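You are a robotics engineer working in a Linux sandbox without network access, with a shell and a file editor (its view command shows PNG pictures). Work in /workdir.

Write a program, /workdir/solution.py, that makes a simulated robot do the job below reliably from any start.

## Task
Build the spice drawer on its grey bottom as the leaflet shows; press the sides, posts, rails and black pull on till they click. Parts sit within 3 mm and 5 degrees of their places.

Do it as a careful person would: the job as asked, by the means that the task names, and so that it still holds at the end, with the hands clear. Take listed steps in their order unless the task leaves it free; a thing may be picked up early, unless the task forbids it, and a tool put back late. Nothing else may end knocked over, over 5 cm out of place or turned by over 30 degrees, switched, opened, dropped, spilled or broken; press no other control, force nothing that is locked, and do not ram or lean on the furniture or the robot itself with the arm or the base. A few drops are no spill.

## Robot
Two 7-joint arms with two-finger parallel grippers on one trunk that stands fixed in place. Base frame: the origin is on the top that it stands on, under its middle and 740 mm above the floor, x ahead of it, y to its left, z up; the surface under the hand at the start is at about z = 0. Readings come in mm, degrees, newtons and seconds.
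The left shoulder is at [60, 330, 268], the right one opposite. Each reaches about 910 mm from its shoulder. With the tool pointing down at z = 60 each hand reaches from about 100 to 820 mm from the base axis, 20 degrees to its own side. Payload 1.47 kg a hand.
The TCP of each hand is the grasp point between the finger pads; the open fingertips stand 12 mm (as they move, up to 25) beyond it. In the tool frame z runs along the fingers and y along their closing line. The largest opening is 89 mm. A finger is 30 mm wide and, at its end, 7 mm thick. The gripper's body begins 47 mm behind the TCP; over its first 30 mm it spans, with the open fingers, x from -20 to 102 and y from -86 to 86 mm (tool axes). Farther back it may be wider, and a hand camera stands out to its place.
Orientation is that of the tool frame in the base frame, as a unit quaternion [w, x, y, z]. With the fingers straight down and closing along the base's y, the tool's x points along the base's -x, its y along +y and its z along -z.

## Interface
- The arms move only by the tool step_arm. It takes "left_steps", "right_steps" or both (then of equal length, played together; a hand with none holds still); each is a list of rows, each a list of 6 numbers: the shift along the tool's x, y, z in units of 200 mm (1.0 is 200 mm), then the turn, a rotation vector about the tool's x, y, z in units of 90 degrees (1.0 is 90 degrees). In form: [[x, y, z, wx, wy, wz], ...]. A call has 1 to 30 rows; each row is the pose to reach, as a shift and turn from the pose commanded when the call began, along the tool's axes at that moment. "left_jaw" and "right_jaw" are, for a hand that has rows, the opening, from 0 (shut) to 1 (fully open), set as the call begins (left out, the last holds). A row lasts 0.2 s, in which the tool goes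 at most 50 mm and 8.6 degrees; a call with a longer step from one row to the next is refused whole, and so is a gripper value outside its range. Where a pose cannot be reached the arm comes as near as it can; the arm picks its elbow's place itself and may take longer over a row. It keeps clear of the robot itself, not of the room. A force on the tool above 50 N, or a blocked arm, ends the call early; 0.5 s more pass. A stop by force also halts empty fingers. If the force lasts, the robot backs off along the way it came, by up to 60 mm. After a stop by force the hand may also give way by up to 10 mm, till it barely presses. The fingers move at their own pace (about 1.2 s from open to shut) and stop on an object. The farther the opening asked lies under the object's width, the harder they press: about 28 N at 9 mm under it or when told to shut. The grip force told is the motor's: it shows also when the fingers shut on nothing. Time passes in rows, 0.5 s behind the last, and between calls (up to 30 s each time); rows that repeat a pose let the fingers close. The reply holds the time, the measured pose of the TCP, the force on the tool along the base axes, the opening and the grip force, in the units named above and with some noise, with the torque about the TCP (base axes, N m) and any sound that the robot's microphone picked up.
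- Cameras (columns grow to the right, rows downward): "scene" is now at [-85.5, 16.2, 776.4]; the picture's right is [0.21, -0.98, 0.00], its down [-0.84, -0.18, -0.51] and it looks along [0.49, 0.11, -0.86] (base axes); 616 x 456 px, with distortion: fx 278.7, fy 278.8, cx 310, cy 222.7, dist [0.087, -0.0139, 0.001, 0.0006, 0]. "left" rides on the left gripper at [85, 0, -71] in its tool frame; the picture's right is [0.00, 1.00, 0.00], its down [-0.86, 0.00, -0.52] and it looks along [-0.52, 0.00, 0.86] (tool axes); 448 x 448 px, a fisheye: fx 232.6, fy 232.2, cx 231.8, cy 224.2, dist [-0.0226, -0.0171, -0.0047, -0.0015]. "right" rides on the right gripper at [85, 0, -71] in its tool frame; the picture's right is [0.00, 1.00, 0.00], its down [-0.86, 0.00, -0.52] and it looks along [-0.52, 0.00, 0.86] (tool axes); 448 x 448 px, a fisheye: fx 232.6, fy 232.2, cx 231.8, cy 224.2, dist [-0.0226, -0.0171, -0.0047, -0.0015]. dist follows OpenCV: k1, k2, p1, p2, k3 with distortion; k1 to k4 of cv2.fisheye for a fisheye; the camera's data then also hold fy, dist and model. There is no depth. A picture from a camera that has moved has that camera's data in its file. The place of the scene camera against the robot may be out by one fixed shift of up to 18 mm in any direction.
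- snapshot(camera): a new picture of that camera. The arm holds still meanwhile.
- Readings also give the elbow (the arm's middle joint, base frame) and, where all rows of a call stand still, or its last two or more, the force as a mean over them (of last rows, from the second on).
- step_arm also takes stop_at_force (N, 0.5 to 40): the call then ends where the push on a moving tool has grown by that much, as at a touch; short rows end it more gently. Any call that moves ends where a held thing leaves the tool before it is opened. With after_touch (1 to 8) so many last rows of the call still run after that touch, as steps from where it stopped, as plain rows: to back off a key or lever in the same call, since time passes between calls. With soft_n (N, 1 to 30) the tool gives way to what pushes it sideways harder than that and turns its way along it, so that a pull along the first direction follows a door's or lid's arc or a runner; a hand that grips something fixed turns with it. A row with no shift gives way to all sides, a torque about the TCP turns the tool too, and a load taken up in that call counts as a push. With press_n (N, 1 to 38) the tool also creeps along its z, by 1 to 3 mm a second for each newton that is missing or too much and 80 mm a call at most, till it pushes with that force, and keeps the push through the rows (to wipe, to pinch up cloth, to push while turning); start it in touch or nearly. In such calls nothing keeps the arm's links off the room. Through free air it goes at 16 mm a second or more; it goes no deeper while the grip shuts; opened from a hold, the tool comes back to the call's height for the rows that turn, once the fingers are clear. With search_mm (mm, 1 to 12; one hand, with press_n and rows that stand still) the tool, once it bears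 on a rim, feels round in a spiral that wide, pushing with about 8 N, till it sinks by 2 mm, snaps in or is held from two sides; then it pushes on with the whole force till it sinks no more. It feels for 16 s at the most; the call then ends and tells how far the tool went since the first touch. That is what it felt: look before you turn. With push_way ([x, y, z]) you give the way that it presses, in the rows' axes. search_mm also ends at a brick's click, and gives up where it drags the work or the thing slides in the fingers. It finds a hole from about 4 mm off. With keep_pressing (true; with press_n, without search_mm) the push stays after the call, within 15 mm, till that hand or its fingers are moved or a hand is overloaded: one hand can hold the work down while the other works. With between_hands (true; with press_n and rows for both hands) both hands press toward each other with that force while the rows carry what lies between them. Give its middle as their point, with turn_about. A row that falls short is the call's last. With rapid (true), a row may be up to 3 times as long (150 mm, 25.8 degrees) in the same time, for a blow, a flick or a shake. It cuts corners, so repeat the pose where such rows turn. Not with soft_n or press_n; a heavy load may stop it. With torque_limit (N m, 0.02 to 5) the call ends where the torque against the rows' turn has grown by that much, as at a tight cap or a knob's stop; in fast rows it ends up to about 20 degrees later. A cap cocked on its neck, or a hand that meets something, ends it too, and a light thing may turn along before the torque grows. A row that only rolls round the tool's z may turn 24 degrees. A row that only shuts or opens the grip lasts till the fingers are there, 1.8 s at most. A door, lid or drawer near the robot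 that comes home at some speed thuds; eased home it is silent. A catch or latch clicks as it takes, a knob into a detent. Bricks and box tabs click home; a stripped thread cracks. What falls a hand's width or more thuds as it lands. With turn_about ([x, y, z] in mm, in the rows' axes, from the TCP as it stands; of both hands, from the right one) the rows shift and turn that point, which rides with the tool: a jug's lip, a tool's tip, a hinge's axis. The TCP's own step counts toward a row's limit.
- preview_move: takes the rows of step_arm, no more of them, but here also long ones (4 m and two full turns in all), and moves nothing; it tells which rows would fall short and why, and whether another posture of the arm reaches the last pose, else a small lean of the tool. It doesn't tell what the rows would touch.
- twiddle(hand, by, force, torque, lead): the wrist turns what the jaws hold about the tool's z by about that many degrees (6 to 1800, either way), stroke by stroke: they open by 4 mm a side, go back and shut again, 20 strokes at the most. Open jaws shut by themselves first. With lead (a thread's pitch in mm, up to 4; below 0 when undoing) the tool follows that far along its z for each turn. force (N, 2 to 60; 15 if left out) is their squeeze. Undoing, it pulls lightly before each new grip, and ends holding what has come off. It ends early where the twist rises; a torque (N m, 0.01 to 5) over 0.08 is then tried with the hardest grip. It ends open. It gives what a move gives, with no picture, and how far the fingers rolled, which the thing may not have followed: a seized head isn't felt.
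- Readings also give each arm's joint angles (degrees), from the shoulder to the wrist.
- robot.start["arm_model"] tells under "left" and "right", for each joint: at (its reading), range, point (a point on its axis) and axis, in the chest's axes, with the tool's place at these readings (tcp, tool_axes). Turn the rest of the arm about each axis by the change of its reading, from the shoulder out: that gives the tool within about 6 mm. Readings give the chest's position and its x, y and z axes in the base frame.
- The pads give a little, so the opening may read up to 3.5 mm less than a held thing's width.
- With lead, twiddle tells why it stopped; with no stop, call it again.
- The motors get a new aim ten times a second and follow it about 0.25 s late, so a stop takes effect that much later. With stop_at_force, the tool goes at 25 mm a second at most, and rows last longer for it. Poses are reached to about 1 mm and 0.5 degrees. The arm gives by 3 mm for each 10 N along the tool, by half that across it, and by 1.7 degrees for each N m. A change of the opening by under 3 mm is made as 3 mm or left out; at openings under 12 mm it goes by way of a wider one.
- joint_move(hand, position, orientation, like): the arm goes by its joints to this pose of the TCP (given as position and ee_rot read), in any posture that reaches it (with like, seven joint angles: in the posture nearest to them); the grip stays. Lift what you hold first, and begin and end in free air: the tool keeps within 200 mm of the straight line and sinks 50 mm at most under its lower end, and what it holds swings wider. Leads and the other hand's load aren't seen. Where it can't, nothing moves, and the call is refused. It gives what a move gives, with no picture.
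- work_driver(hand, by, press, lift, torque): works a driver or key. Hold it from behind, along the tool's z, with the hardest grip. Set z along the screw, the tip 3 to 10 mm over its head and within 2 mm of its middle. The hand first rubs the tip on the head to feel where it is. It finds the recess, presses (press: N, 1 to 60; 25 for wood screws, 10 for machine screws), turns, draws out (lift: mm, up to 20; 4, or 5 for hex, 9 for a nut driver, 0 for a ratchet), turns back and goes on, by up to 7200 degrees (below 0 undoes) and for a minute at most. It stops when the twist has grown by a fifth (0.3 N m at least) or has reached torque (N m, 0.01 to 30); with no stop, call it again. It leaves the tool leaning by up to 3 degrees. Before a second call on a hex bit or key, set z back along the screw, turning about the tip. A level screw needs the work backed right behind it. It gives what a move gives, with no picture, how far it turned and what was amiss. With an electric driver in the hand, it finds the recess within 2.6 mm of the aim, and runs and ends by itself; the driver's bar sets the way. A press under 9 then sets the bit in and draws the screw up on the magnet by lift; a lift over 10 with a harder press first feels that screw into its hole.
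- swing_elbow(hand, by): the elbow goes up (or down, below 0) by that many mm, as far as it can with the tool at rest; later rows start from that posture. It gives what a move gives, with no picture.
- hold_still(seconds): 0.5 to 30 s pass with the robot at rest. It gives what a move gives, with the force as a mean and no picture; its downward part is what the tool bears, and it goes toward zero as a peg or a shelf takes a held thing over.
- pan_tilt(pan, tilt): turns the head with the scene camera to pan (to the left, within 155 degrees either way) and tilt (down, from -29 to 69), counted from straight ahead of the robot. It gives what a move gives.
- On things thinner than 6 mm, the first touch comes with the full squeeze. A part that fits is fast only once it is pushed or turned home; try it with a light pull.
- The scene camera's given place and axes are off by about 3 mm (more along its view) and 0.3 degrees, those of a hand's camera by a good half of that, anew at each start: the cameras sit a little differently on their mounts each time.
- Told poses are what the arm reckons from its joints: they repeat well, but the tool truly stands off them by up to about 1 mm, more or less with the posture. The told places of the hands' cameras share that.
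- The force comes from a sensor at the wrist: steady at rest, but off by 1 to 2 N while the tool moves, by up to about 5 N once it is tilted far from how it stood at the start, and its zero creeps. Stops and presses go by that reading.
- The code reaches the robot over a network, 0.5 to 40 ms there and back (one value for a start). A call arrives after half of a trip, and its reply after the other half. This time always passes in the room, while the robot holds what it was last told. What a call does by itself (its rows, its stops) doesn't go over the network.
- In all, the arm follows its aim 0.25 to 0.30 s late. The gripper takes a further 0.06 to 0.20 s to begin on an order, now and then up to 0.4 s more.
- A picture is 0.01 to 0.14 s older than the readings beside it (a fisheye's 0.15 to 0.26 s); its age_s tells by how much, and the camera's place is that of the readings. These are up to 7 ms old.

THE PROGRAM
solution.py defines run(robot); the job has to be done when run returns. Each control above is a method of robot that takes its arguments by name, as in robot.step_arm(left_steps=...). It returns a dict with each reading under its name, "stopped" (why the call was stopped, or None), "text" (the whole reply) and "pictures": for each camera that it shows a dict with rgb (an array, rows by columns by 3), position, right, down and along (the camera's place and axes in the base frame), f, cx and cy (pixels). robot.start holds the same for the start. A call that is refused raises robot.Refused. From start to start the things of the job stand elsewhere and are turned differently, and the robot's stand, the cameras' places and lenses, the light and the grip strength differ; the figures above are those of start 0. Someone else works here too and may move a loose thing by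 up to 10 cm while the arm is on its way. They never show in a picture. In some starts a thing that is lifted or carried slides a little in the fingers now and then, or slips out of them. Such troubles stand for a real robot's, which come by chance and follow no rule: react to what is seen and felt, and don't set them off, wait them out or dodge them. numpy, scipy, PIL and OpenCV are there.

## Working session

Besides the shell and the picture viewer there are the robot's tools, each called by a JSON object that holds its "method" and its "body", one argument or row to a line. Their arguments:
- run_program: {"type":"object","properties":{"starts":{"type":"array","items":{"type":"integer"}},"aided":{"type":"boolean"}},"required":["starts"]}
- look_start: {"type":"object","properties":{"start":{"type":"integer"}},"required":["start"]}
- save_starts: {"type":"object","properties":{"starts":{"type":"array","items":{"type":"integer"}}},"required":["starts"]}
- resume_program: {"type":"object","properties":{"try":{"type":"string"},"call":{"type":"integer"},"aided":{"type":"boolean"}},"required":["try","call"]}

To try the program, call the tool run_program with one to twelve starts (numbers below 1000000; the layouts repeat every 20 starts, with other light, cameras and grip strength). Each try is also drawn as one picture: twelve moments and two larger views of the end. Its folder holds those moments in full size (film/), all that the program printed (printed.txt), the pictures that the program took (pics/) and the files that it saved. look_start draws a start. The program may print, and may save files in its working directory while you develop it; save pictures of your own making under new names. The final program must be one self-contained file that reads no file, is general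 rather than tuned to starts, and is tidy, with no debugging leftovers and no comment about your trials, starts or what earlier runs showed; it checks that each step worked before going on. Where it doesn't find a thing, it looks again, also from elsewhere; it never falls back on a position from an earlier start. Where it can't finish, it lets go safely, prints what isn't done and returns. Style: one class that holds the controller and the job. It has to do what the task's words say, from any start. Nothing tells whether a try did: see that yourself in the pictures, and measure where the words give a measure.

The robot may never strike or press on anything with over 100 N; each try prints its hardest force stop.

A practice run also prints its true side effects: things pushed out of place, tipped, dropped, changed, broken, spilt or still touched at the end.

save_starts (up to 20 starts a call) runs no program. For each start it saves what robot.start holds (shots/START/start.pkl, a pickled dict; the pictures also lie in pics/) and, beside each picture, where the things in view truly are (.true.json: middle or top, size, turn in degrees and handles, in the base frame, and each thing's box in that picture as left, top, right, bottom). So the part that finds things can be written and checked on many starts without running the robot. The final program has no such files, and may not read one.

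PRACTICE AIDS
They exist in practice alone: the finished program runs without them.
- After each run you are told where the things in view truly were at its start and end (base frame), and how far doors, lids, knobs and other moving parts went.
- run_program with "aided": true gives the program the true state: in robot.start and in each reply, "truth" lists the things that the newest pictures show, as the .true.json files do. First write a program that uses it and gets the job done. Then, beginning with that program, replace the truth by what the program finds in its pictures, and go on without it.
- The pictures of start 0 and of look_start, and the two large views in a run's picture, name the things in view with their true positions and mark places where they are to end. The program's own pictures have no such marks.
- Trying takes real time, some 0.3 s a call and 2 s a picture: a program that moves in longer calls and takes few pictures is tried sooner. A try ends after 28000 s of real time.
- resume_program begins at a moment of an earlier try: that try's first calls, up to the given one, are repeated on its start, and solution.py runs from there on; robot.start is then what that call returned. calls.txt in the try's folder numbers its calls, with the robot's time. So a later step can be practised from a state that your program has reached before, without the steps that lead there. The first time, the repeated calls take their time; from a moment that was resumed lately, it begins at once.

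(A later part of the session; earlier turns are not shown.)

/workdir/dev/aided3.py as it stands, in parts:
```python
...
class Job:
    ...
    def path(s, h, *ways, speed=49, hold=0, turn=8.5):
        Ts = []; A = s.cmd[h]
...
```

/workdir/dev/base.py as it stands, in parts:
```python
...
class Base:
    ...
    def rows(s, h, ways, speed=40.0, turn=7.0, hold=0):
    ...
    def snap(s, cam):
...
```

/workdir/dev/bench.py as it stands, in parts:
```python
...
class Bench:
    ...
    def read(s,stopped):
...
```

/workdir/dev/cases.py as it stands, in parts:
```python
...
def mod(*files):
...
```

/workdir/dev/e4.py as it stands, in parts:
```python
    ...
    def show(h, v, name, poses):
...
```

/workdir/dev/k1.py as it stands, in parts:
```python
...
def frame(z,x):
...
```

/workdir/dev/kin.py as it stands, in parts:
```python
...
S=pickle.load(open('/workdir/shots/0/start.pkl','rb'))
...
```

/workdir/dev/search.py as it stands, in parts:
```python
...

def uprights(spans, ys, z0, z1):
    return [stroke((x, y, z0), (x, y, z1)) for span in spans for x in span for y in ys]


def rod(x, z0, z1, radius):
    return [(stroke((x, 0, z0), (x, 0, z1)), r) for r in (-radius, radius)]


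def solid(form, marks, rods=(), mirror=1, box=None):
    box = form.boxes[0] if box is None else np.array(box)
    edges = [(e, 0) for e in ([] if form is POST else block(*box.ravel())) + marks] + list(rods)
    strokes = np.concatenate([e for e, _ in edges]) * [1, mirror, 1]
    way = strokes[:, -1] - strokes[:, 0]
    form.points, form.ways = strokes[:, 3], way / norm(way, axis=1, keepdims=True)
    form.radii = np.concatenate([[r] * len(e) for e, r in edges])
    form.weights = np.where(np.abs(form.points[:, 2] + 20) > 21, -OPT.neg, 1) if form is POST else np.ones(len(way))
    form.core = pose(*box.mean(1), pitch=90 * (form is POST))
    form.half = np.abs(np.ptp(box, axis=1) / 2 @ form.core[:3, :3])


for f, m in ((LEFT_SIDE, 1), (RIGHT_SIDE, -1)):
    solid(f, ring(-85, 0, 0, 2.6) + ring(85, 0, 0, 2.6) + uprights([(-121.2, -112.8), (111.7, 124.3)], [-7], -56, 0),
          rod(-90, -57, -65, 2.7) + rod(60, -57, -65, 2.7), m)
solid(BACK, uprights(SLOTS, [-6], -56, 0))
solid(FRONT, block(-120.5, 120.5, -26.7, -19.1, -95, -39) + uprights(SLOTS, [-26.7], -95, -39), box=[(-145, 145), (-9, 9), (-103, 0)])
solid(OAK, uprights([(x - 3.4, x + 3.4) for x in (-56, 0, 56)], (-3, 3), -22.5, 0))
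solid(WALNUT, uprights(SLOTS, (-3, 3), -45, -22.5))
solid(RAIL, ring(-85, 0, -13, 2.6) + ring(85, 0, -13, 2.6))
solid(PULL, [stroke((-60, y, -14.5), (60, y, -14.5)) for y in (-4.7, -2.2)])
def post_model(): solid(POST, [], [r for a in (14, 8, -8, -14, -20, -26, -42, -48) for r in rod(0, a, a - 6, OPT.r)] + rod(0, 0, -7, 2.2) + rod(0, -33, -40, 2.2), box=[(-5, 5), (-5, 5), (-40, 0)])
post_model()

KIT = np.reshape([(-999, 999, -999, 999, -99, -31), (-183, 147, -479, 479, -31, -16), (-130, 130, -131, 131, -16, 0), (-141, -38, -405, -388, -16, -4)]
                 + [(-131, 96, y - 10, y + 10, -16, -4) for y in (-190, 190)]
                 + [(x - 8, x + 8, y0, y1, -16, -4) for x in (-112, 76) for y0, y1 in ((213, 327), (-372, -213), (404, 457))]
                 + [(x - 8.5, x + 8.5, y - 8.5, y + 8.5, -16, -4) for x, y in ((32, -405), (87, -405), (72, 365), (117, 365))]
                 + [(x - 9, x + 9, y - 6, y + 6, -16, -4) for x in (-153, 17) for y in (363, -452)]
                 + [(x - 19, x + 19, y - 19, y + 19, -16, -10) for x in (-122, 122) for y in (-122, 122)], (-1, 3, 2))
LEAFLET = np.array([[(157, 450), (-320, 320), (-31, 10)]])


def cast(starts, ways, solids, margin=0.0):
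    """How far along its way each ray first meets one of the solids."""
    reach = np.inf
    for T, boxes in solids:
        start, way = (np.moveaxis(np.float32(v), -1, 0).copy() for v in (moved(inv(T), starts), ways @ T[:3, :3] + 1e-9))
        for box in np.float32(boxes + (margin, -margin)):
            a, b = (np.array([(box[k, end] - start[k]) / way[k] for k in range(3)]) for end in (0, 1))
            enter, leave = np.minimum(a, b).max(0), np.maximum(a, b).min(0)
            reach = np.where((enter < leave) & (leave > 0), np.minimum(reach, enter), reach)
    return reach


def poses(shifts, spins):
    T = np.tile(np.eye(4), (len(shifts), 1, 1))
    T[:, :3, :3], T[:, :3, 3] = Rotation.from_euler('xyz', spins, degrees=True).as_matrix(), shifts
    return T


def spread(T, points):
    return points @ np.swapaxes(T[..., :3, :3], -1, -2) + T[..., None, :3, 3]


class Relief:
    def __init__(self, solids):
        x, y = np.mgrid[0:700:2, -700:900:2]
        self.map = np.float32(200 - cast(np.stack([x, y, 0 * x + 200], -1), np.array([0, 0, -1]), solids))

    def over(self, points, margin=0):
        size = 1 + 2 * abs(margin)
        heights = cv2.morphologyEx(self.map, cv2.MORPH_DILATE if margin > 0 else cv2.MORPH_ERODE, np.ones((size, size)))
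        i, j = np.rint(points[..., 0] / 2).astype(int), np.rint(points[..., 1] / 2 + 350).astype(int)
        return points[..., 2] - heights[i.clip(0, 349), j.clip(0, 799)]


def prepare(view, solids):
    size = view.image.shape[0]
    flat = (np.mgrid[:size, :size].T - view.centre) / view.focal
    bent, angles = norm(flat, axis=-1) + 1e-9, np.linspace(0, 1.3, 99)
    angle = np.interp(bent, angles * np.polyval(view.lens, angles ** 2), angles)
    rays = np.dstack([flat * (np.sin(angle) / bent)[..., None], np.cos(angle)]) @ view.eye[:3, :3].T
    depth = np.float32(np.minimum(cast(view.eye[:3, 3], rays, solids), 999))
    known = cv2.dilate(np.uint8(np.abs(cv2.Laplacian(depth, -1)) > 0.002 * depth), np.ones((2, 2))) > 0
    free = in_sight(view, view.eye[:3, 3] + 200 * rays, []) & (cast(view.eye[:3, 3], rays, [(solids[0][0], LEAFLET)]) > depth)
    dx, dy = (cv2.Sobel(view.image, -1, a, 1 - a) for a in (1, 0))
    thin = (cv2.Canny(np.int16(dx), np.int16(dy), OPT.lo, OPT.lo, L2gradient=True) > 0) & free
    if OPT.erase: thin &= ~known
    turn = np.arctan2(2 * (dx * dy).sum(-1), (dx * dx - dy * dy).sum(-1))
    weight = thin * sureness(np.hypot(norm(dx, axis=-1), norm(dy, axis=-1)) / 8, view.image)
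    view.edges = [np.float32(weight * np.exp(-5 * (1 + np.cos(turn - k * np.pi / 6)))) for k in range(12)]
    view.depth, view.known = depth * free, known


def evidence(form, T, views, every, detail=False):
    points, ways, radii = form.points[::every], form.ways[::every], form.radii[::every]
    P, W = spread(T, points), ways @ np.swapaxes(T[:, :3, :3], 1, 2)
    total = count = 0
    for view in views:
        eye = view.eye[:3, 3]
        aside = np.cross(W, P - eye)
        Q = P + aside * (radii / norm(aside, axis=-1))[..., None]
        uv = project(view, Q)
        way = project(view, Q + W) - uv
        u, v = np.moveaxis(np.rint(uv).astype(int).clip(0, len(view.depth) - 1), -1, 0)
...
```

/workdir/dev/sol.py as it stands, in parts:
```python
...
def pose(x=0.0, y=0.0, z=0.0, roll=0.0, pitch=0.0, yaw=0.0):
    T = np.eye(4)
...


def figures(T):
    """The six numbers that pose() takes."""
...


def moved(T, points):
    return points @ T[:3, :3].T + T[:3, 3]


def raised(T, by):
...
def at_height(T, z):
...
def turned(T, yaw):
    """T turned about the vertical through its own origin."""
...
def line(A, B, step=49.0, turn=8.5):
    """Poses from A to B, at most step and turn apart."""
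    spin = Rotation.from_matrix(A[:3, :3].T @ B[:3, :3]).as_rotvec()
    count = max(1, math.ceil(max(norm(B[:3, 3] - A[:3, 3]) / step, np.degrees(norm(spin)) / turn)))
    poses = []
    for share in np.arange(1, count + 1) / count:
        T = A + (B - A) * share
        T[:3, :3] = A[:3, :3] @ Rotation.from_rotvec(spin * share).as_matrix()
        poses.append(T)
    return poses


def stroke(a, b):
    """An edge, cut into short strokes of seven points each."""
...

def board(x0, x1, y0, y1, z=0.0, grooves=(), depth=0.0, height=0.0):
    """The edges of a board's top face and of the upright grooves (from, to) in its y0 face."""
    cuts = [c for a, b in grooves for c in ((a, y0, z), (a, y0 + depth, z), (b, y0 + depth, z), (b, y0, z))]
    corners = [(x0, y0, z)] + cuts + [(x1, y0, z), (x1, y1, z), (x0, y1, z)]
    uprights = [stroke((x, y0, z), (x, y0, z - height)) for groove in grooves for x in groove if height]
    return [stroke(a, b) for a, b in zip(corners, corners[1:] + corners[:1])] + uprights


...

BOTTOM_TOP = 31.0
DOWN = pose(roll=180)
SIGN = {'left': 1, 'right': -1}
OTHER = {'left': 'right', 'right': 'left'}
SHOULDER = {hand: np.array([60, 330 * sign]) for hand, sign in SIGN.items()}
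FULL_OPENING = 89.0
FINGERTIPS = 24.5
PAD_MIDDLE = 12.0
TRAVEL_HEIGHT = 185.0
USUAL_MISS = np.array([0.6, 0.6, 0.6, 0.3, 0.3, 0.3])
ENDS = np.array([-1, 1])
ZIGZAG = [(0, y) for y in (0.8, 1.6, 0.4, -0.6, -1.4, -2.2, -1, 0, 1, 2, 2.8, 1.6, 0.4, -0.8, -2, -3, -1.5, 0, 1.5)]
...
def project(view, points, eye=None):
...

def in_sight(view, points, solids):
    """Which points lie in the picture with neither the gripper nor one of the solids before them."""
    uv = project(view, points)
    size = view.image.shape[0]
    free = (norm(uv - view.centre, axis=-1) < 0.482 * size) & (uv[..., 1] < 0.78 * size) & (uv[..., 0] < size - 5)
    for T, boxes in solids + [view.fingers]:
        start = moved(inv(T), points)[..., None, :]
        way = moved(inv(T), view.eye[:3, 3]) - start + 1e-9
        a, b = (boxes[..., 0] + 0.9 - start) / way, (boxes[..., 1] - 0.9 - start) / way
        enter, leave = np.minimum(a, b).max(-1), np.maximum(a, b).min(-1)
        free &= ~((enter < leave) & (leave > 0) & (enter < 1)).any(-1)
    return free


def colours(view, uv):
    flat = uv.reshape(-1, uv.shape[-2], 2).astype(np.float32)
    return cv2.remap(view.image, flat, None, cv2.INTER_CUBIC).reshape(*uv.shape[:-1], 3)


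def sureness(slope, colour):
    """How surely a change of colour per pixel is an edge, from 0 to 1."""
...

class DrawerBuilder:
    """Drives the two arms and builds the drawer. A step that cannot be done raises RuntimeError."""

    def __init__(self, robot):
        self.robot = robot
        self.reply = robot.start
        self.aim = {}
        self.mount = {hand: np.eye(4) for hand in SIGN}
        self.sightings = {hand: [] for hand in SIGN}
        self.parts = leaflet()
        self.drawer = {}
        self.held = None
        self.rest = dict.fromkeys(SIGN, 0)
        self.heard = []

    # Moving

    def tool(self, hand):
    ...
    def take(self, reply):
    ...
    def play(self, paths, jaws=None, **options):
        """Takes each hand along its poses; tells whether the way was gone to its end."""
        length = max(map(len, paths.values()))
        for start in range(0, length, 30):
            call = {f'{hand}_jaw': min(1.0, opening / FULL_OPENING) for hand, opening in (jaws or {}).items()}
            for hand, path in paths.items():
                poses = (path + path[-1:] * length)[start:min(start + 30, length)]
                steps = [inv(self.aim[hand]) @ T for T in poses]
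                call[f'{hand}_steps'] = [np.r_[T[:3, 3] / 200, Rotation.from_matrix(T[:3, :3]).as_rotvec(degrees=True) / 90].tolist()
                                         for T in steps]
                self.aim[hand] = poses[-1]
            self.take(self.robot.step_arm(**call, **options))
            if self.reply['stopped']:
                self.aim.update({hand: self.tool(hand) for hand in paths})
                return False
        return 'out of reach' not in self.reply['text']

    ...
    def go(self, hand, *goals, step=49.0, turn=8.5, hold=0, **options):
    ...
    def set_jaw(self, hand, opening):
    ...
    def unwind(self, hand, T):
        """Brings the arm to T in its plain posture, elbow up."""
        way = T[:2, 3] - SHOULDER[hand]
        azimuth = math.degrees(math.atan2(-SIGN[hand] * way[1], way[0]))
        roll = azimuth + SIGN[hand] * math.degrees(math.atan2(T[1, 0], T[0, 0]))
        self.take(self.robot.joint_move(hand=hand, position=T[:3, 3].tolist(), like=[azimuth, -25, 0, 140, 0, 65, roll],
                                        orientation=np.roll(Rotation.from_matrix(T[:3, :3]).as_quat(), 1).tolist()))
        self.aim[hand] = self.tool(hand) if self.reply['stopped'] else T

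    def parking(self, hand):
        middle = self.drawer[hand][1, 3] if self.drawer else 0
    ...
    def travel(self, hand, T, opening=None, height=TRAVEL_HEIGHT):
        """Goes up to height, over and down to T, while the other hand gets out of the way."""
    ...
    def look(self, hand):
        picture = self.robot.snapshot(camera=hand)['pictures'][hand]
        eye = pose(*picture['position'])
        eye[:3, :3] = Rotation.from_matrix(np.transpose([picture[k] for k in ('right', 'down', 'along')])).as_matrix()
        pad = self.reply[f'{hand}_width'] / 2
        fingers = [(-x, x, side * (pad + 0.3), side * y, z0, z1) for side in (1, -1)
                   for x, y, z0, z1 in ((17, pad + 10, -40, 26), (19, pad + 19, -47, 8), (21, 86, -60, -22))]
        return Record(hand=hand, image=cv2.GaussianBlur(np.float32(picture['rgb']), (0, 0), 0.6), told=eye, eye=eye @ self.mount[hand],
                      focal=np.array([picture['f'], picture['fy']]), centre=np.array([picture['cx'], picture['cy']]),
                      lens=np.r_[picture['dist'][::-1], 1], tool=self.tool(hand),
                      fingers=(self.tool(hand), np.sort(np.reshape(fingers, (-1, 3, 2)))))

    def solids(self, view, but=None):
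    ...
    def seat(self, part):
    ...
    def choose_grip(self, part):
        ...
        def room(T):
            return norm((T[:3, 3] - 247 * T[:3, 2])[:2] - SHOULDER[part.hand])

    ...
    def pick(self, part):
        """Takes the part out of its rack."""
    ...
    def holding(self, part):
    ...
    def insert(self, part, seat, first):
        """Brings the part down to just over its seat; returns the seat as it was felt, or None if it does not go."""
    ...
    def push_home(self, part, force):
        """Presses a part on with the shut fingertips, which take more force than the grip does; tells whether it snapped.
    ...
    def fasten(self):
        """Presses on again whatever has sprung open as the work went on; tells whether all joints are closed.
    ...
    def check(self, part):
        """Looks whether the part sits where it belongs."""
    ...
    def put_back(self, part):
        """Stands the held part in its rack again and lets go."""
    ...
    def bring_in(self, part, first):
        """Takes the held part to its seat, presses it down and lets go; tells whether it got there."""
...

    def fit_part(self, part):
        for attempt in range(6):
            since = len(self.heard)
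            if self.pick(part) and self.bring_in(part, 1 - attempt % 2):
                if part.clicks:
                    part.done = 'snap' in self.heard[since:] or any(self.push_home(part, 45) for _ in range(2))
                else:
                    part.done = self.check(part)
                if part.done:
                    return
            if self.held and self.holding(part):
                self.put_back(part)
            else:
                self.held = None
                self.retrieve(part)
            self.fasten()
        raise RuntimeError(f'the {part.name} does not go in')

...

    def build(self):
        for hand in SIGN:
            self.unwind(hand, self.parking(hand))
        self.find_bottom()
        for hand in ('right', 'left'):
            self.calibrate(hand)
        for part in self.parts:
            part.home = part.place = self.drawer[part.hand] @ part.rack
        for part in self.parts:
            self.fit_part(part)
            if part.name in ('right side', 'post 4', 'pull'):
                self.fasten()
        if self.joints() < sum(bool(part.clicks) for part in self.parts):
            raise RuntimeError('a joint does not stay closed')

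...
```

View /workdir/v/b.png

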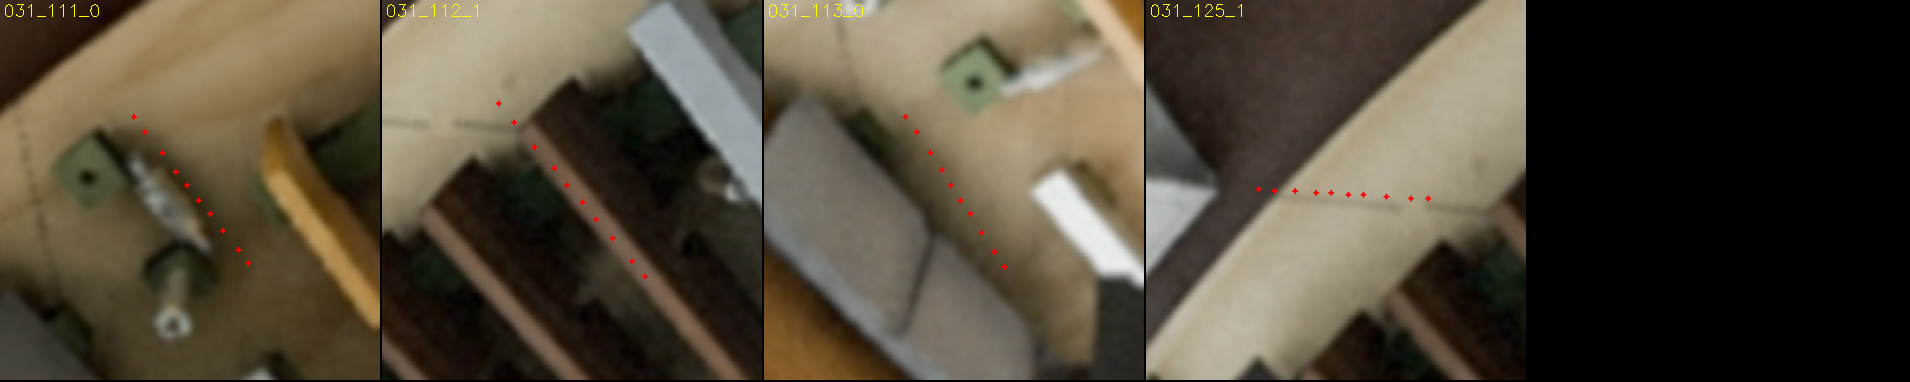

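```bash
cd /workdir/dev; cp sol.py sol_v6.py; python - <<'E'
s=open('sol.py').read()
def rep(a,b,n=1):
    global s
    assert s.count(a)>=1,a
    s=s.replace(a,b,n)

rep('''def moved(T, points):
    return points @ T[:3, :3].T + T[:3, 3]
''','''def poses(shifts, spins):
    """A stack of poses, from rows of x, y, z and of roll, pitch, yaw."""
    T = np.tile(np.eye(4), (len(spins), 1, 1))
    T[:, :3, :3], T[:, :3, 3] = Rotation.from_euler('xyz', spins, degrees=True).as_matrix(), shifts
    return T


def moved(T, points):
    return points @ np.swapaxes(T[..., :3, :3], -1, -2) + (T[:, None, :3, 3] if T.ndim == 3 else T[:3, 3])
''')
rep('''    poses = []
    for share in np.arange(1, count + 1) / count:
        T = A + (B - A) * share
        T[:3, :3] = A[:3, :3] @ Rotation.from_rotvec(spin * share).as_matrix()
        poses.append(T)
    return poses
''','''    path = []
    for share in np.arange(1, count + 1) / count:
        T = A + (B - A) * share
        T[:3, :3] = A[:3, :3] @ Rotation.from_rotvec(spin * share).as_matrix()
        path.append(T)
    return path
''')
rep('''                poses = (path + path[-1:] * length)[start:min(start + 30, length)]
                steps = [inv(self.aim[hand]) @ T for T in poses]''','''                rows = (path + path[-1:] * length)[start:min(start + 30, length)]
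                steps = [inv(self.aim[hand]) @ T for T in rows]''')
rep("self.aim[hand] = poses[-1]","self.aim[hand] = rows[-1]")

a=s.index('def board('); b=s.index('BOTTOM_TOP = ')
s=s[:a]+'''def uprights(spans, ys, z0, z1):
    return [stroke((x, y, z0), (x, y, z1)) for span in spans for x in span for y in ys]


def board(x0, x1, y0, y1, z=0.0, grooves=(), depth=0.0):
    """The edges of a board's top face, with grooves (from, to) in its y0 face."""
    cuts = [c for a, b in grooves for c in ((a, y0, z), (a, y0 + depth, z), (b, y0 + depth, z), (b, y0, z))]
    corners = [(x0, y0, z)] + cuts + [(x1, y0, z), (x1, y1, z), (x0, y1, z)]
    return [stroke(a, b) for a, b in zip(corners, corners[1:] + corners[:1])]


def block(x0, x1, y0, y1, z0, z1):
    return board(x0, x1, y0, y1, z0) + board(x0, x1, y0, y1, z1) + uprights([(x0, x1)], (y0, y1), z0, z1)


def ring(x, y, z, radius):
    angle = np.linspace(0, 2 * np.pi, 56, endpoint=False).reshape(8, 7)
    return [np.stack([x + radius * np.cos(angle), y + radius * np.sin(angle), z + 0 * angle], -1)]


def shape(top, *boxes, marks=(), rods=(), bulk=None, mirror=1):
    """What a part looks like. Its boxes (x0, x1, y0, y1, z0, z1) hide what lies behind them.

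    Upright, it is found by the edges of its top. Lying anyhow, it is found by the edges of its bulk, by the marks
    that tell its faces apart and by the flanks of its rods (x, z0, z1, radius, weight); a rod of negative weight
    is one that must not be there. Its core is the middle of its bulk, with x along it.
    """
    flip = np.array([1, mirror, 1])
    bulk = np.reshape(bulk or boxes[0], (3, 2))
    slim = np.ptp(bulk, axis=1).argmax() == 2
    lines = [(edge, 0, 1) for edge in ([] if slim else block(*bulk.ravel()))] + [(edge, 0, 2) for edge in marks]
    lines += [(stroke((x, 0, z0), (x, 0, z1)), side * radius, weight) for x, z0, z1, radius, weight in rods for side in (1, -1)]
    strokes, radii, weights = map(np.array, zip(*[(one * flip, radius, weight) for edge, radius, weight in lines for one in edge]))
    ways, core = strokes[:, -1] - strokes[:, 0], pose(*bulk.mean(1), pitch=90 * slim)
    return Record(strokes=np.concatenate(top) * flip, boxes=np.sort(np.reshape(boxes, (-1, 3, 2)) * flip[:, None]),
                  points=strokes[:, 3], ways=ways / norm(ways, axis=1, keepdims=True), radii=radii, weights=weights,
                  core=core, half=np.abs(np.ptp(bulk, axis=1) / 2 @ core[:3, :3]))


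SLOTS = [(x - 3.3, x + 3.3) for x in (-58.5, 0, 58.5)]
NOTCHES = [(x - 3.4, x + 3.4) for x in (-56, 0, 56)]
GROOVES = [(-121.2, -112.8), (111.7, 124.3)]
POST_HOLES = ring(-85, 0, 0, 2.6) + ring(85, 0, 0, 2.6)
INNER_BOARD = (-120.5, 120.5, -26.7, -19.1, -95, -39)

BOTTOM = shape(board(-130, 130, -131, 131) + [r for x in (-90, 60) for y in (-124, 124) for r in ring(x, y, 0, 3.2)],
               (-130, 130, -131, 131, -16, 0))
LEFT_SIDE, RIGHT_SIDE = (
    shape(board(-130, 130, -7, 7, 0, GROOVES, 4) + POST_HOLES, (-130, 130, -7, 7, -56, 0), mirror=mirror,
          marks=POST_HOLES + uprights(GROOVES, [-7], -56, 0), rods=[(x, -57, -65, 2.7, 4) for x in (-90, 60)])
    for mirror in (1, -1))
BACK = shape(board(-120.5, 120.5, -6, 6, 0, SLOTS, 3) + uprights(SLOTS, [-6], 0, -40), (-120.5, 120.5, -6, 6, -56, 0),
             marks=uprights(SLOTS, [-6], -56, 0))
FRONT = shape(board(-145, -60.5, -9, 9) + board(60.5, 145, -9, 9) + [stroke((-60, y, -2.5), (60, y, -2.5)) for y in (-9, 9)]
              + board(*INNER_BOARD[:4], -39, SLOTS, 3) + uprights(SLOTS, [-26.7], -39, -79),
              (-145, 145, -9, 9, -103, -2.5), (-145, -60.5, -9, 9, -3, 0), (60.5, 145, -9, 9, -3, 0), INNER_BOARD,
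              marks=block(*INNER_BOARD) + uprights(SLOTS, [-26.7], -95, -39), bulk=(-145, 145, -9, 9, -103, 0))
OAK = shape([edge for a, b in np.reshape([-115, *np.ravel(NOTCHES), 115], (4, 2)) for edge in board(a, b, -3, 3)],
            (-115, 115, -3, 3, -45, 0), marks=uprights(NOTCHES, (-3, 3), -22.5, 0))
WALNUT = shape(board(-116.5, 116.5, -3, 3), (-116.5, 116.5, -3, 3, -45, 0), marks=uprights(SLOTS, (-3, 3), -45, -22.5))
POST = shape(ring(0, 0, 0, 2.25) + ring(0, 0, -7, 5) + uprights([[0]], (-5, 5), -8, -32), (-3.5, 3.5, -3.5, 3.5, -32, -7),
             rods=[(0, z, z - 6, 4.4, 1 if -40 < z < 0 else -2) for z in (14, 8, -8, -14, -20, -26, -42, -48)]
             + [(0, z, z - 7, 2.2, 1) for z in (0, -33)], bulk=(-5, 5, -5, 5, -40, 0))
RAIL = shape(board(-105, 105, -6, 6), (-105, 105, -6, 6, -13, 0), marks=ring(-85, 0, -13, 2.6) + ring(85, 0, -13, 2.6))
PULL = shape(board(-60, 60, -19, 19), (-60, 60, -19, 19, -14.5, 0),
             marks=[stroke((-60, y, -14.5), (60, y, -14.5)) for y in (-4.7, -2.2)])

# The table, the kit's board with its racks, and the leaflet's stand, in the drawer's frame.
KIT = np.reshape([(-999, 999, -999, 999, -99, -31), (-183, 147, -479, 479, -31, -16), (-130, 130, -131, 131, -16, 0)]
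                 + [(x - 19, x + 19, y - 19, y + 19, -16, -10) for x in (-122, 122) for y in (-122, 122)]
                 + [(-131, 96, y - 10, y + 10, -16, -4) for y in (-190, 190)] + [(-141, -38, -405, -388, -16, -4)]
                 + [(x - 8, x + 8, y0, y1, -16, -4) for x in (-112, 76) for y0, y1 in ((213, 327), (-372, -213), (404, 457))]
                 + [(x - 8.5, x + 8.5, y - 8.5, y + 8.5, -16, -4) for x, y in ((32, -405), (87, -405), (72, 365), (117, 365))]
                 + [(x - 9, x + 9, y - 6, y + 6, -16, -4) for x in (-153, 17) for y in (363, -452)], (-1, 3, 2))
LEAFLET = np.array([[(157, 450), (-320, 320), (-31, 10)]])
SPARE_HOLE = pose(42, -190, 28)

# Points on the outside of a finger, from the middle of its pad's end, and of the gripper's body and camera.
FINGER = np.array([(x, y, z) for x in range(-15, 16, 5)
                   for y, z in [(0, 0), (3.5, 0), (7, 0), (10, -6), (12.5, -12)] + list(np.linspace((12.5, -42), (48, -62), 8))])
BODY = np.array([(x, y, -47) for x in range(-24, 103, 6) for y in (-42, -21, 0, 21, 42)])

'''+s[b:]

rep('''def in_sight(view, points, solids):''','''def cast(starts, ways, solids, margin=0.0):
    """How far along its way each ray first meets one of the solids (pose, boxes), these shrunk by the margin."""
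    reach = np.inf
    for T, boxes in solids:
        start, way = (np.moveaxis(np.float32(v), -1, 0).copy() for v in (moved(inv(T), starts), ways @ T[:3, :3] + 1e-9))
        for box in np.float32(boxes + (margin, -margin)):
            a, b = (np.array([(box[k, end] - start[k]) / way[k] for k in range(3)]) for end in (0, 1))
            enter, leave = np.minimum(a, b).max(0), np.maximum(a, b).min(0)
            reach = np.where((enter < leave) & (leave > 0), np.minimum(reach, enter), reach)
    return reach


def in_sight(view, points, solids):''')
a=s.index('    for T, boxes in solids + [view.fingers]:'); b=s.index('def colours(')
s=s[:a]+'''    return free & (cast(points, view.eye[:3, 3] - points, solids + [view.fingers], 0.9) >= 1)


'''+s[b:]

rep('''class DrawerBuilder:''','''class Relief:
    """The heights of the known things on the table, in cells of 2 mm."""

    def __init__(self, solids):
        x, y = np.mgrid[0:700:2, -700:900:2]
        heights = np.float32(200 - cast(np.stack([x, y, 0 * x + 200], -1), np.array([0, 0, -1]), solids))
        self.maps = {grown: (cv2.dilate if grown > 0 else cv2.erode)(heights, np.ones((abs(grown) + 1,) * 2))
                     for grown in (-2, 0, 2, 4, 40)}

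    def clearance(self, points, grown):
        """How high the lowest of the points is over the things, with these grown sideways by so much."""
        i, j = np.rint(points[..., 0] / 2).astype(int), np.rint(points[..., 1] / 2 + 350).astype(int)
        return (points[..., 2] - self.maps[grown][i.clip(0, 349), j.clip(0, 799)]).min(-1)


def mark_edges(view, solids, blind=()):
    """Gives the view the depth of the known solids and, in twelve directions, the edges that they do not explain."""
    eye, size = view.eye[:3, 3], len(view.image)
    flat = (np.mgrid[:size, :size].T - view.centre) / view.focal
    bent, angles = norm(flat, axis=-1) + 1e-9, np.linspace(0, 1.3, 99)
    angle = np.interp(bent, angles * np.polyval(view.lens, angles ** 2), angles)
    rays = np.dstack([flat * (np.sin(angle) / bent)[..., None], np.cos(angle)]) @ view.eye[:3, :3].T
    depth = np.float32(np.minimum(cast(eye, rays, solids), 999))
    free = in_sight(view, eye + 200 * rays, []) & (cast(eye, rays, blind) > depth)
    view.known = cv2.dilate(np.float32(np.abs(cv2.Laplacian(depth, -1)) > 0.002 * depth), np.ones((2, 2)))
    dx, dy = (cv2.Sobel(view.image, -1, a, 1 - a) for a in (1, 0))
    thin = (cv2.Canny(np.int16(dx), np.int16(dy), 14, 14, L2gradient=True) > 0) & free & (view.known == 0)
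    weight = thin * sureness(np.hypot(norm(dx, axis=-1), norm(dy, axis=-1)) / 8, view.image)
    turn = np.arctan2(2 * (dx * dy).sum(-1), (dx * dx - dy * dy).sum(-1))
    view.edges = [np.float16(weight * np.exp(-5 * (1 + np.cos(turn - k * np.pi / 6)))) for k in range(12)]
    view.depth = depth * free


def lookalikes(form, T):
    """The poses in which the part's bulk fills the same room as at T."""
    flips = [pose(roll=roll, yaw=yaw) for roll in range(0, 360, 90 if form is RAIL else 180) for yaw in (0, 180)]
    return np.array([T @ form.core @ flip @ inv(form.core) for flip in flips])


class Search:
    """Finds a part that lies anyhow in several views, by trying poses and shaking the best of them."""

    CHANCE = 0.3

    def __init__(self, form, views, rng, relief=None):
        self.form, self.views, self.rng, self.relief = form, views, rng, relief
        corners = np.meshgrid(np.linspace(-1, 1, 1 + int(form.half[0] / 6) * 2), [-0.8, 0.8], [-0.9, 0.9])
        self.hull = moved(form.core, np.stack(corners, -1).reshape(-1, 3) * form.half)
        self.maps = []

    def blur(self, width):
        def soft(image):
            return cv2.GaussianBlur(np.float32(image), (0, 0), width)

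        self.maps = [np.float16(np.minimum([2.5 * width * soft(edges) for edges in view.edges], 1) - self.CHANCE * (1 - soft(view.known)))
                     for view in self.views]

    def evidence(self, T, every=1):
        """For each pose: how many more of the part's edge points show than would by chance, and how many are in sight."""
        form = self.form
        points, ways, radii, weights = (a[::every] for a in (form.points, form.ways, form.radii, form.weights))
        axis, way = moved(T, points), ways @ np.swapaxes(T[:, :3, :3], 1, 2)
        total = count = 0
        for view, edges in zip(self.views, self.maps):
            eye = view.eye[:3, 3]
            aside = np.cross(way, axis - eye)
            P = axis + aside * (radii / norm(aside, axis=-1))[..., None]
            uv = project(view, P)
            along = project(view, P + way) - uv
            u, v = np.moveaxis(np.rint(uv).astype(int).clip(0, len(view.depth) - 1), -1, 0)
            hits = edges[np.rint(np.arctan2(along[..., 1], along[..., 0]) * 12 / np.pi).astype(int) % 12, v, u]
            seen = norm(P - eye, axis=-1) < view.depth[v, u] + 4
            if form is not POST:
                seen &= cast(points, (eye - axis) @ T[:, :3, :3], [(np.eye(4), form.boxes)], 0.5) > 1
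            total = total + (seen * np.where(weights > 0, hits, np.maximum(hits, 0))) @ weights
            count = count + seen @ np.maximum(weights, 0)
        return total * every, count * every

    def merit(self, T, width):
        """The evidence, less for poses that float over the relief or sink into it."""
        every = min(int(width * 1.4), len(self.form.points) // 24) | 1
        score = np.concatenate([self.evidence(some, every)[0] for some in np.array_split(T, 1 + len(T) // 2000)])
        if self.relief:
            hull = moved(T, self.hull)
            off = np.maximum(-self.relief.clearance(hull, -2), self.relief.clearance(hull, 4))
            score -= 0.1 * np.abs(score) * np.clip(off - 2 - width, 0, 9)
        return score

    def shake(self, T, stages):
        """Improves the poses, in stages of (blur, poses kept, rounds); returns them best first, with their scores."""
        core, half = self.form.core, self.form.half
        scale = np.r_[2.5, 1, 1, 57 / half[1:].max(), 57 / half[0], 57 / half[0]]
        for width, keep, rounds in stages:
            self.blur(width)
            score = self.merit(T, width)
            best = np.argsort(-score)[:keep]
            T, score = T[best], score[best]
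            for _ in range(rounds):
                tries = np.tile(T, (1 + 1500 // len(T), 1, 1))
                steps = self.rng.normal(size=(len(tries), 6)) * scale * width * self.rng.uniform(0, 1.6, (len(tries), 1))
                steps *= self.rng.random(steps.shape) < 0.6
                tries = tries @ core @ poses(steps[:, :3], steps[:, 3:]) @ inv(core)
                tries, scores = np.r_[T, tries], np.r_[score, self.merit(tries, width)]
                best = scores.reshape(-1, len(T)).argmax(0) * len(T) + np.arange(len(T))
                T, score = tries[best], scores[best]
        return T[np.argsort(-score)], np.sort(score)[::-1]

    def near(self, guesses, heading, stages=()):
        """The best pose near the guesses or their lookalikes, and the share of the part's edges that show.

        Where the pictures cannot tell, the part is taken to point along the heading.
        """
        T = np.concatenate([lookalikes(self.form, guess) for guess in guesses])
        T, score = self.shake(T, [(width, len(T), 10) for width in (*stages, 1.5, 1)])
        best = T[(score + 0.02 * np.abs(score) * (T[:, :3, 0] @ heading)).argmax()]
        total, count = self.evidence(best[None])
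        return Record(pose=best, share=total[0] / (count[0] + 10) + self.CHANCE)

    def about(self, spots, heading):
        """Like near, for a part that rests on the relief somewhere about the spots."""
        count, rng = 40000, self.rng
        anyhow = rng.uniform(-1, 1, (count, 3)) * (180, 85 if self.form is POST else 20, 180)
        square = rng.integers(0, 4, (count, 3)) * (90, 0, 90) + rng.normal(size=(count, 3)) * (0, 0, 15)
        T = poses(rng.choice(spots, count) + rng.normal(size=(count, 3)) * (60, 70, 0),
                  np.where(rng.random((count, 3)) < (0.4, 0.3, 0.4), anyhow, square)) @ inv(self.form.core)
        T[:, 2, 3] -= np.concatenate([self.relief.clearance(moved(some, self.hull), -2) for some in np.array_split(T, 20)])
        return self.near(self.shake(T, ((6, 2000, 6), (4, 700, 6), (2.5, 150, 8), (1.5, 30, 8)))[0][:4], heading)


def fingertips(opening):
    """How far the fingertips stand beyond the TCP."""
    return FINGERTIPS - 12.5 * (opening / FULL_OPENING) ** 2


def plan_grasp(part, place, relief, missed, rng):
    """The best of many random grasps across a part that lies at that place.

    A good one keeps clear of other things, goes deep, is square to the part, near its middle and upright,
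    and is not one that has missed before. A post is taken by one end, to leave the other free.
    """
    form, count = part.shape, 6000
    core, half = form.core, form.half
    if form is FRONT and place[2, 1] < -0.6:
        core, half = pose(0, -18, -67), np.array([120, 9, 28])

    def sometimes(limit):
        return rng.uniform(-limit, limit, count) * (rng.random(count) < 0.6)

    face, flip, lean = rng.integers(0, 4, count), rng.integers(0, 2, count), sometimes(22)
    skew, offset = (rng.uniform(-45, 45, count), rng.uniform(13, 17, count)) if form is POST else (sometimes(25), sometimes(0.4 * half[0]))
    slant = np.radians(np.abs(skew)) * (form is not POST)
    across, along = half[1 + face % 2], half[2 - face % 2]
    width, spare, depth = 2 * (across * np.cos(slant) + along * np.sin(slant)), rng.uniform(4, 22, count), rng.uniform(3, 22, count)
    beyond = depth + across * np.sin(slant) - along * np.cos(slant) - fingertips(2 * across)
    square = poses(0, np.outer(lean, (0, 1, 0))) @ poses(np.c_[offset, 0 * offset, beyond], np.outer(flip, (0, 0, 180)))
    if form is POST:
        square[:, :3, 3] = square[:, :3, 0] * offset[:, None] + square[:, :3, 2] * beyond[:, None]
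    T = place @ core @ poses(0, np.outer(90 * face + skew, (1, 0, 0))) @ square
    points = [moved(T, BODY)]
    for opening, side in itertools.product((width + spare, 2 * across + 2), (1, -1)):
        points.append(moved(T, (FINGER + np.c_[0 * opening, opening / 2, fingertips(opening)][:, None]) * (1, side, 1)))
    points = np.concatenate(points, 1)
    cost = sum(weight * np.clip(-relief.clearance(points, grown), 0, most) for grown, weight, most in ((0, 3, 12), (2, 1, 4), (4, 0.5, 4)))
    cost += 16 * np.exp((4 * (form is POST) - depth) / 5) + 12 * np.exp(-spare / 6) + 10 * slant + np.abs(lean) / 8 + np.abs(offset) / 15 + flip
    cost += np.degrees(np.arccos(-T[:, 2, 2].clip(-1, 1))) ** 2 / 250
    cost += np.maximum(0, 232 - norm((T[:, :3, 3] - WRIST * T[:, :3, 2])[:, :2] - SHOULDER[part.hand], axis=1))
    cost += 999 * ((width + spare > FULL_OPENING) | (T[:, 2, 2] > -0.64) | (T[:, 0, 0] < -0.5))
    cost += sum(8 * np.exp(-norm(T[:, :3, 3] - M[:3, 3], axis=1) / 15 - norm(T[:, :3, :3] - M[:3, :3], axis=(1, 2))) for M in missed)
    best = cost.argmin()
    if cost[best] > 999:
        raise RuntimeError(f'the {part.name} lies so that it cannot be gripped')
    return Record(pose=T[best], opening=(width + spare)[best], width=2 * across[best], depth=depth[best], lean=lean[best],
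                  grip=core @ pose(roll=90 * face[best]) @ square[best], cost=cost[best])


class DrawerBuilder:''')
rep("PAD_MIDDLE = 12.0\n","PAD_MIDDLE = 12.0\nWRIST = 247.0\n")
rep("(T[:3, 3] - 247 * T[:3, 2])","(T[:3, 3] - WRIST * T[:3, 2])")
rep("        self.heard = []\n","        self.heard = []\n        self.rng = np.random.default_rng(0)\n")
rep('''        roll = azimuth + SIGN[hand] * math.degrees(math.atan2(T[1, 0], T[0, 0]))
        self.take(self.robot.joint_move(hand=hand, position=T[:3, 3].tolist(), like=[azimuth, -25, 0, 140, 0, 65, roll],
''','''        roll = azimuth + SIGN[hand] * math.degrees(math.atan2(T[1, 0], T[0, 0]))
        self.swing(hand, T, [azimuth, -25, 0, 140, 0, 65, math.remainder(roll, 360)])

    def swing(self, hand, T, posture):
        self.take(self.robot.joint_move(hand=hand, position=T[:3, 3].tolist(), like=posture,
''')
a=s.index("        pad = self.reply[f'{hand}_width'] / 2\n"); b=s.index("        return Record(hand=hand, image=")
s=s[:a]+s[b:]
rep('''tool=self.tool(hand),
                      fingers=(self.tool(hand), np.sort(np.reshape(fingers, (-1, 3, 2)))))
''','''tool=self.tool(hand), fingers=self.fingers(hand))

    def fingers(self, hand):
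        """The hand's fingers, as a solid."""
        pad = self.reply[f'{hand}_width'] / 2
        boxes = [(-x, x, side * (pad + 0.3), side * y, z0, z1) for side in (1, -1)
                 for x, y, z0, z1 in ((17, pad + 10, -40, 26), (19, pad + 19, -47, 8), (21, 86, -60, -22))]
        return self.tool(hand), np.sort(np.reshape(boxes, (-1, 3, 2)))
''')

a=s.index('    def fit_part('); b=s.index('    def build(')
s=s[:a]+'''    # Getting back a part that has slipped out

    def gripping(self, hand):
        return self.reply[f'{hand}_width'] > 2 and self.reply[f'{hand}_finger_force'] > 5

    def orbit(self, hand, spot):
        """Views of what lies under a spot, from four sides."""
        way = spot[:2] - SHOULDER[hand]
        T = pose(*SHOULDER[hand] + way * max(1, 240 / norm(way)), spot[2]) @ DOWN
        self.travel(hand, T, 0)
        views = []
        for yaw in (-105, -35, 35, 105):
            self.go(hand, turned(T, yaw), turn=23, hold=2)
            views.append(self.look(hand))
        self.go(hand, T, turn=23)
        return views

    def hunt(self, part, heading):
        """Looks about for a part, and again from close by wherever it seems to lie; returns its pose and the relief."""
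        hand, form, drawer = part.hand, part.shape, self.drawer[part.hand]
        last = self.tool(hand)[:2, 3]
        self.go(hand, at_height(self.aim[hand], max(200, self.aim[hand][2, 3])))
        solids = [(drawer, KIT)] + self.solids(Record(hand=hand), part)
        relief, views, spots = Relief(solids), [], []
        for xy in (last, part.home[:2, 3] + (60, 60 * SIGN[hand]), drawer[:2, 3], last - (110, 0), last + (130, 0), last + (0, 160 * SIGN[hand])):
            spots.append(np.r_[xy, 200])
            for closer in range(4):
                for view in self.orbit(hand, spots[-1]):
                    mark_edges(view, solids, [(drawer, LEAFLET)])
                    views = views[-15:] + [view]
                found = Search(form, views, self.rng, relief).about(spots, heading)
                middle = (found.pose @ form.core)[:3, 3]
                if closer and norm(middle[:2] - spots[-1][:2]) < 30:
                    found = Search(form, views[-4 if form is POST else -8:], self.rng, relief).near([found.pose], heading)
                    if found.share > 0.45:
                        return found.pose, relief
                    break
                floor = middle[2] - relief.clearance(middle[None], 40)
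                spots.append(np.r_[middle[:2], max(100, max(floor, middle[2]) + 2 * form.half[1:].max() + 50)])
        raise RuntimeError(f'the {part.name} is not to be found')

    def snatch(self, part, grasp):
        """Makes the grasp and lifts the part; tells whether the hand has got it."""
        hand, T = part.hand, grasp.pose
        self.travel(hand, T @ pose(z=-45), grasp.opening)
        if not self.go(hand, T, step=5, stop_at_force=5):
            self.go(hand, self.aim[hand] @ pose(z=fingertips(grasp.opening) - fingertips(grasp.width) - 0.5), hold=1)
        short = -(inv(T) @ self.tool(hand))[2, 3]
        part.grip = grasp.grip @ pose(z=-short)
        if short < grasp.depth - 1:
            self.set_jaw(hand, 0)
            if self.gripping(hand) and self.reply[f'{hand}_width'] > grasp.width - 7:
                if self.go(hand, raised(self.aim[hand], 45), step=5, stop_at_force=20):
                    return self.gripping(hand)
            self.set_jaw(hand, grasp.opening)
        self.go(hand, self.aim[hand] @ pose(z=-45))
        return False

    def hang(self, part, station, lean):
        """Holds the part on end at the station, for the other hand to take from above; tells whether that has got it."""
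        hand, other, form = part.hand, OTHER[part.hand], part.shape
        self.travel(hand, pose(380, 60 * SIGN[hand], 330) @ DOWN, height=330)
        if not self.gripping(hand):
            return False
        self.swing(hand, station @ pose(pitch=lean), STATION_POSTURE)
        core = self.tool(hand) @ inv(part.grip) @ form.core
        top = core[:3, 3] + core[:3, 0] * np.sign(core[2, 0]) * form.half[0]
        yaw = 0 if form is POST else (SIGN[hand] * math.degrees(math.atan2(core[1, 2], core[0, 2])) + 45) % 180 - 45
        T = pose(*top[:2], max(top[2] + 3, station[2, 3] + 18 + FINGERTIPS), yaw=SIGN[hand] * yaw) @ DOWN
        self.set_jaw(other, part.width + 40)
        self.unwind(other, raised(T, 50))
        if self.go(other, T, step=5, stop_at_force=6):
            self.set_jaw(other, 0)
        if not self.gripping(other):
            self.go(other, raised(T, 50), jaws={other: part.width + 40})
            self.unwind(other, self.parking(other))
            return False
        part.grip = inv(self.tool(hand) @ inv(part.grip)) @ self.tool(other)
        self.set_jaw(hand, FULL_OPENING)
        self.go(hand, self.aim[hand] @ pose(z=-90), station @ pose(-20, 0, -110))
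        return self.gripping(other)

    def take_over(self, part, station):
        """Looks at the hanging part from all sides, has it turned top first and takes it in the usual grip."""
        hand, other, form = part.hand, OTHER[part.hand], part.shape
        hung = pose(*station[:3, 3] + (0, 0, form.half[0])) @ DOWN
        views = []
        self.go(other, turned(hung, 45 * SIGN[hand]))
        for yaw in (-70, 15, 100, 185):
            self.go(other, turned(hung, yaw * SIGN[hand]), turn=23, hold=2)
            view, (tool, fingers) = self.look(hand), self.fingers(other)
            view.eye, view.fingers = inv(tool) @ view.eye, (inv(tool) @ view.tool, view.fingers[1])
            mark_edges(view, [(np.eye(4), fingers)])
            views.append(view)
        guess = inv(part.grip)
        found = Search(form, views, self.rng).near([guess] * 3, guess[:3, 0], (5, 3))
        if found.share < 0.4:
            return False
        part.grip = pose(z=part.grasp[1], yaw=180 * (found.pose[2, 0] < 0)) @ DOWN
        T = station @ inv(found.pose @ part.grip)
        self.go(other, turned(hung, 45 * SIGN[hand]), turn=23)
        self.go(other, T, hold=2)
        self.go(hand, station @ pose(z=-45), jaws={hand: part.width + 24})
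        if self.go(hand, station, step=5, stop_at_force=6):
            self.set_jaw(hand, 0)
        if not self.holding(part):
            self.go(hand, station @ pose(-20, 0, -110), jaws={hand: FULL_OPENING})
            return False
        self.set_jaw(other, part.width + 24)
        self.go(other, T @ pose(z=-50))
        self.unwind(other, self.parking(other))
        return True

    def rerack(self, part, lean):
        """Stands a part that is held anyhow in its rack, by way of the other hand.

        That hand keeps a post, which hangs upright in it, and stands it in a hole that both hands reach.
        """
        hand, other = part.hand, OTHER[part.hand]
        station = pose(380, 0, 300, pitch=90, yaw=-90 * SIGN[hand])
        if not self.hang(part, station, lean):
            return False
        if part.shape is POST:
            self.unwind(hand, self.parking(hand))
            part.hand, part.home = other, self.drawer[other] @ SPARE_HOLE
            part.grip = pose(z=norm((inv(POST.core) @ part.grip)[:3, 3]) - POST.half[0]) @ DOWN
        elif any(self.take_over(part, station) for _ in range(2)):
            self.unwind(hand, pose(380, 60 * SIGN[hand], 330) @ DOWN)
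            self.unwind(hand, at_height(part.home @ part.grip, 300))
        else:
            return False
        self.held = part
        self.put_back(part)
        self.go(part.hand, at_height(self.aim[part.hand], 250))
        self.unwind(part.hand, self.parking(part.hand))
        part.hand = hand
        return True

    def lay_down(self, hand):
        """Lowers whatever the hand holds onto the empty racks beside the drawer and lets go."""
        T = self.drawer[hand] @ pose(0, 260 * SIGN[hand], 290) @ DOWN
        self.unwind(hand, T)
        self.go(hand, at_height(T, 50), step=5, stop_at_force=4)
        self.set_jaw(hand, FULL_OPENING)
        self.go(hand, T)

    def retrieve(self, part):
        """Finds a part that is not where it should be and stands it in its rack; tells if it is on its seat instead."""
        hand, form, missed = part.hand, part.shape, []
        heading = (self.tool(hand) @ inv(part.grip))[:3, 0]
        for _ in range(5):
            place, relief = self.hunt(part, heading)
            heading = place[:3, 0]
            standing = form is POST and abs(place[2, 2]) > 0.95
            if standing:
                place = pose(*(place @ POST.core)[:3, 3] + (0, 0, POST.half[0]))
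            to_seat, to_rack = (min((figures(inv(goal) @ T) for T in lookalikes(form, place)), key=lambda q: norm(q[3:]))
                                for goal in (self.seat(part), part.home))
            if np.all(np.abs(to_seat) < (3, 3, 3, 6, 2, 2)):
                part.place = self.seat(part)
                return True
            if standing or np.all(np.abs(to_rack) < (25, 3, 2.5, 8, 1.5, 2)):
                part.home = part.place = place if standing else part.home @ pose(to_rack[0])
                return False
            grasp = plan_grasp(part, place, relief, missed, self.rng)
            missed.append(grasp.pose)
            if self.snatch(part, grasp) and self.rerack(part, grasp.lean * -np.sign(grasp.grip[0, 0] + grasp.grip[2, 0] * -(form is POST))):
                return False
            for holder in filter(self.gripping, SIGN):
                self.lay_down(holder)
        raise RuntimeError(f'the {part.name} cannot be picked up')

    # The job

    def confirm(self, part, since):
        """Tells whether a part that was let go on its seat is in, and presses it home if it has yet to snap."""
        if part.clicks:
            return 'snap' in self.heard[since:] or any(self.push_home(part, 45) for _ in range(2))
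        return self.check(part)

    def fit_part(self, part):
        for attempt in range(6):
            since = len(self.heard)
            if self.pick(part) and self.bring_in(part, 1 - attempt % 2) and self.confirm(part, since):
                break
            if self.held and self.holding(part):
                self.put_back(part)
            else:
                self.held = None
                if self.retrieve(part) and (not part.clicks or self.confirm(part, since)):
                    break
            self.fasten()
        else:
            raise RuntimeError(f'the {part.name} does not go in')
        part.done = True

'''+s[b:]
rep("TRAVEL_HEIGHT = 185.0\n","TRAVEL_HEIGHT = 185.0\nSTATION_POSTURE = [17, -10, 0, 149, 103, 79, 40]\n")
open('sol.py','w').write(s)
E
python - <<'E'
import sys; sys.path.insert(0,'/workdir/dev')
from cases import *
a,b=mod('sol_v6.py'),mod('sol.py')
for n in 'BOTTOM LEFT_SIDE RIGHT_SIDE BACK FRONT OAK WALNUT POST RAIL PULL'.split():
    A,B=getattr(a,n),getattr(b,n); print(n,A.strokes.shape==B.strokes.shape and np.abs(np.sort(A.strokes.reshape(-1,3),0)-np.sort(B.strokes.reshape(-1,3),0)).max(),np.abs(A.boxes-B.boxes).max(),len(B.points),B.half,b.figures(B.core))
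import kin; print(kin.S['arm_model']['left']['range'])
E
wc -l sol.py
```

```text
BOTTOM 0.0 0 220 [130. 131.   8.] [ 0.  0. -8.  0.  0.  0.]
LEFT_SIDE 0.0 0 180 [130.   7.  28.] [  0.   0. -28.   0.   0.   0.]
RIGHT_SIDE 0.0 0 180 [130.   7.  28.] [  0.   0. -28.   0.   0.   0.]
BACK 0.0 0.0 168 [120.5   6.   28. ] [  0.   0. -28.   0.   0.   0.]
FRONT 0.0 0.0 332 [145.    9.   51.5] [  0.    0.  -51.5   0.    0.    0. ]
OAK 0.0 0 152 [115.    3.   22.5] [  0.    0.  -22.5   0.    0.    0. ]
WALNUT 0.0 0.0 156 [116.5   3.   22.5] [  0.    0.  -22.5   0.    0.    0. ]
POST 0.0 0.0 20 [20.  5.  5.] [  0.   0. -20.  -0.  90.   0.]
RAIL 0.0 0 116 [105.    6.    6.5] [ 0.   0.  -6.5  0.   0.   0. ]
PULL 0.0 0.0 96 [60.  19.   7.2] [ 0.   0.  -7.2  0.   0.   0. ]
[[-175.0, 175.0], [-116.0, 118.0], [-175.0, 175.0], [-3.0, 181.0], [-175.0, 175.0], [-95.0, 178.0], [-175.0, 175.0]]
1232 sol.py<sys>:0: UserWarning: Gimbal lock detected. Setting third angle to zero since it is not possible to uniquely determine all angles.
```

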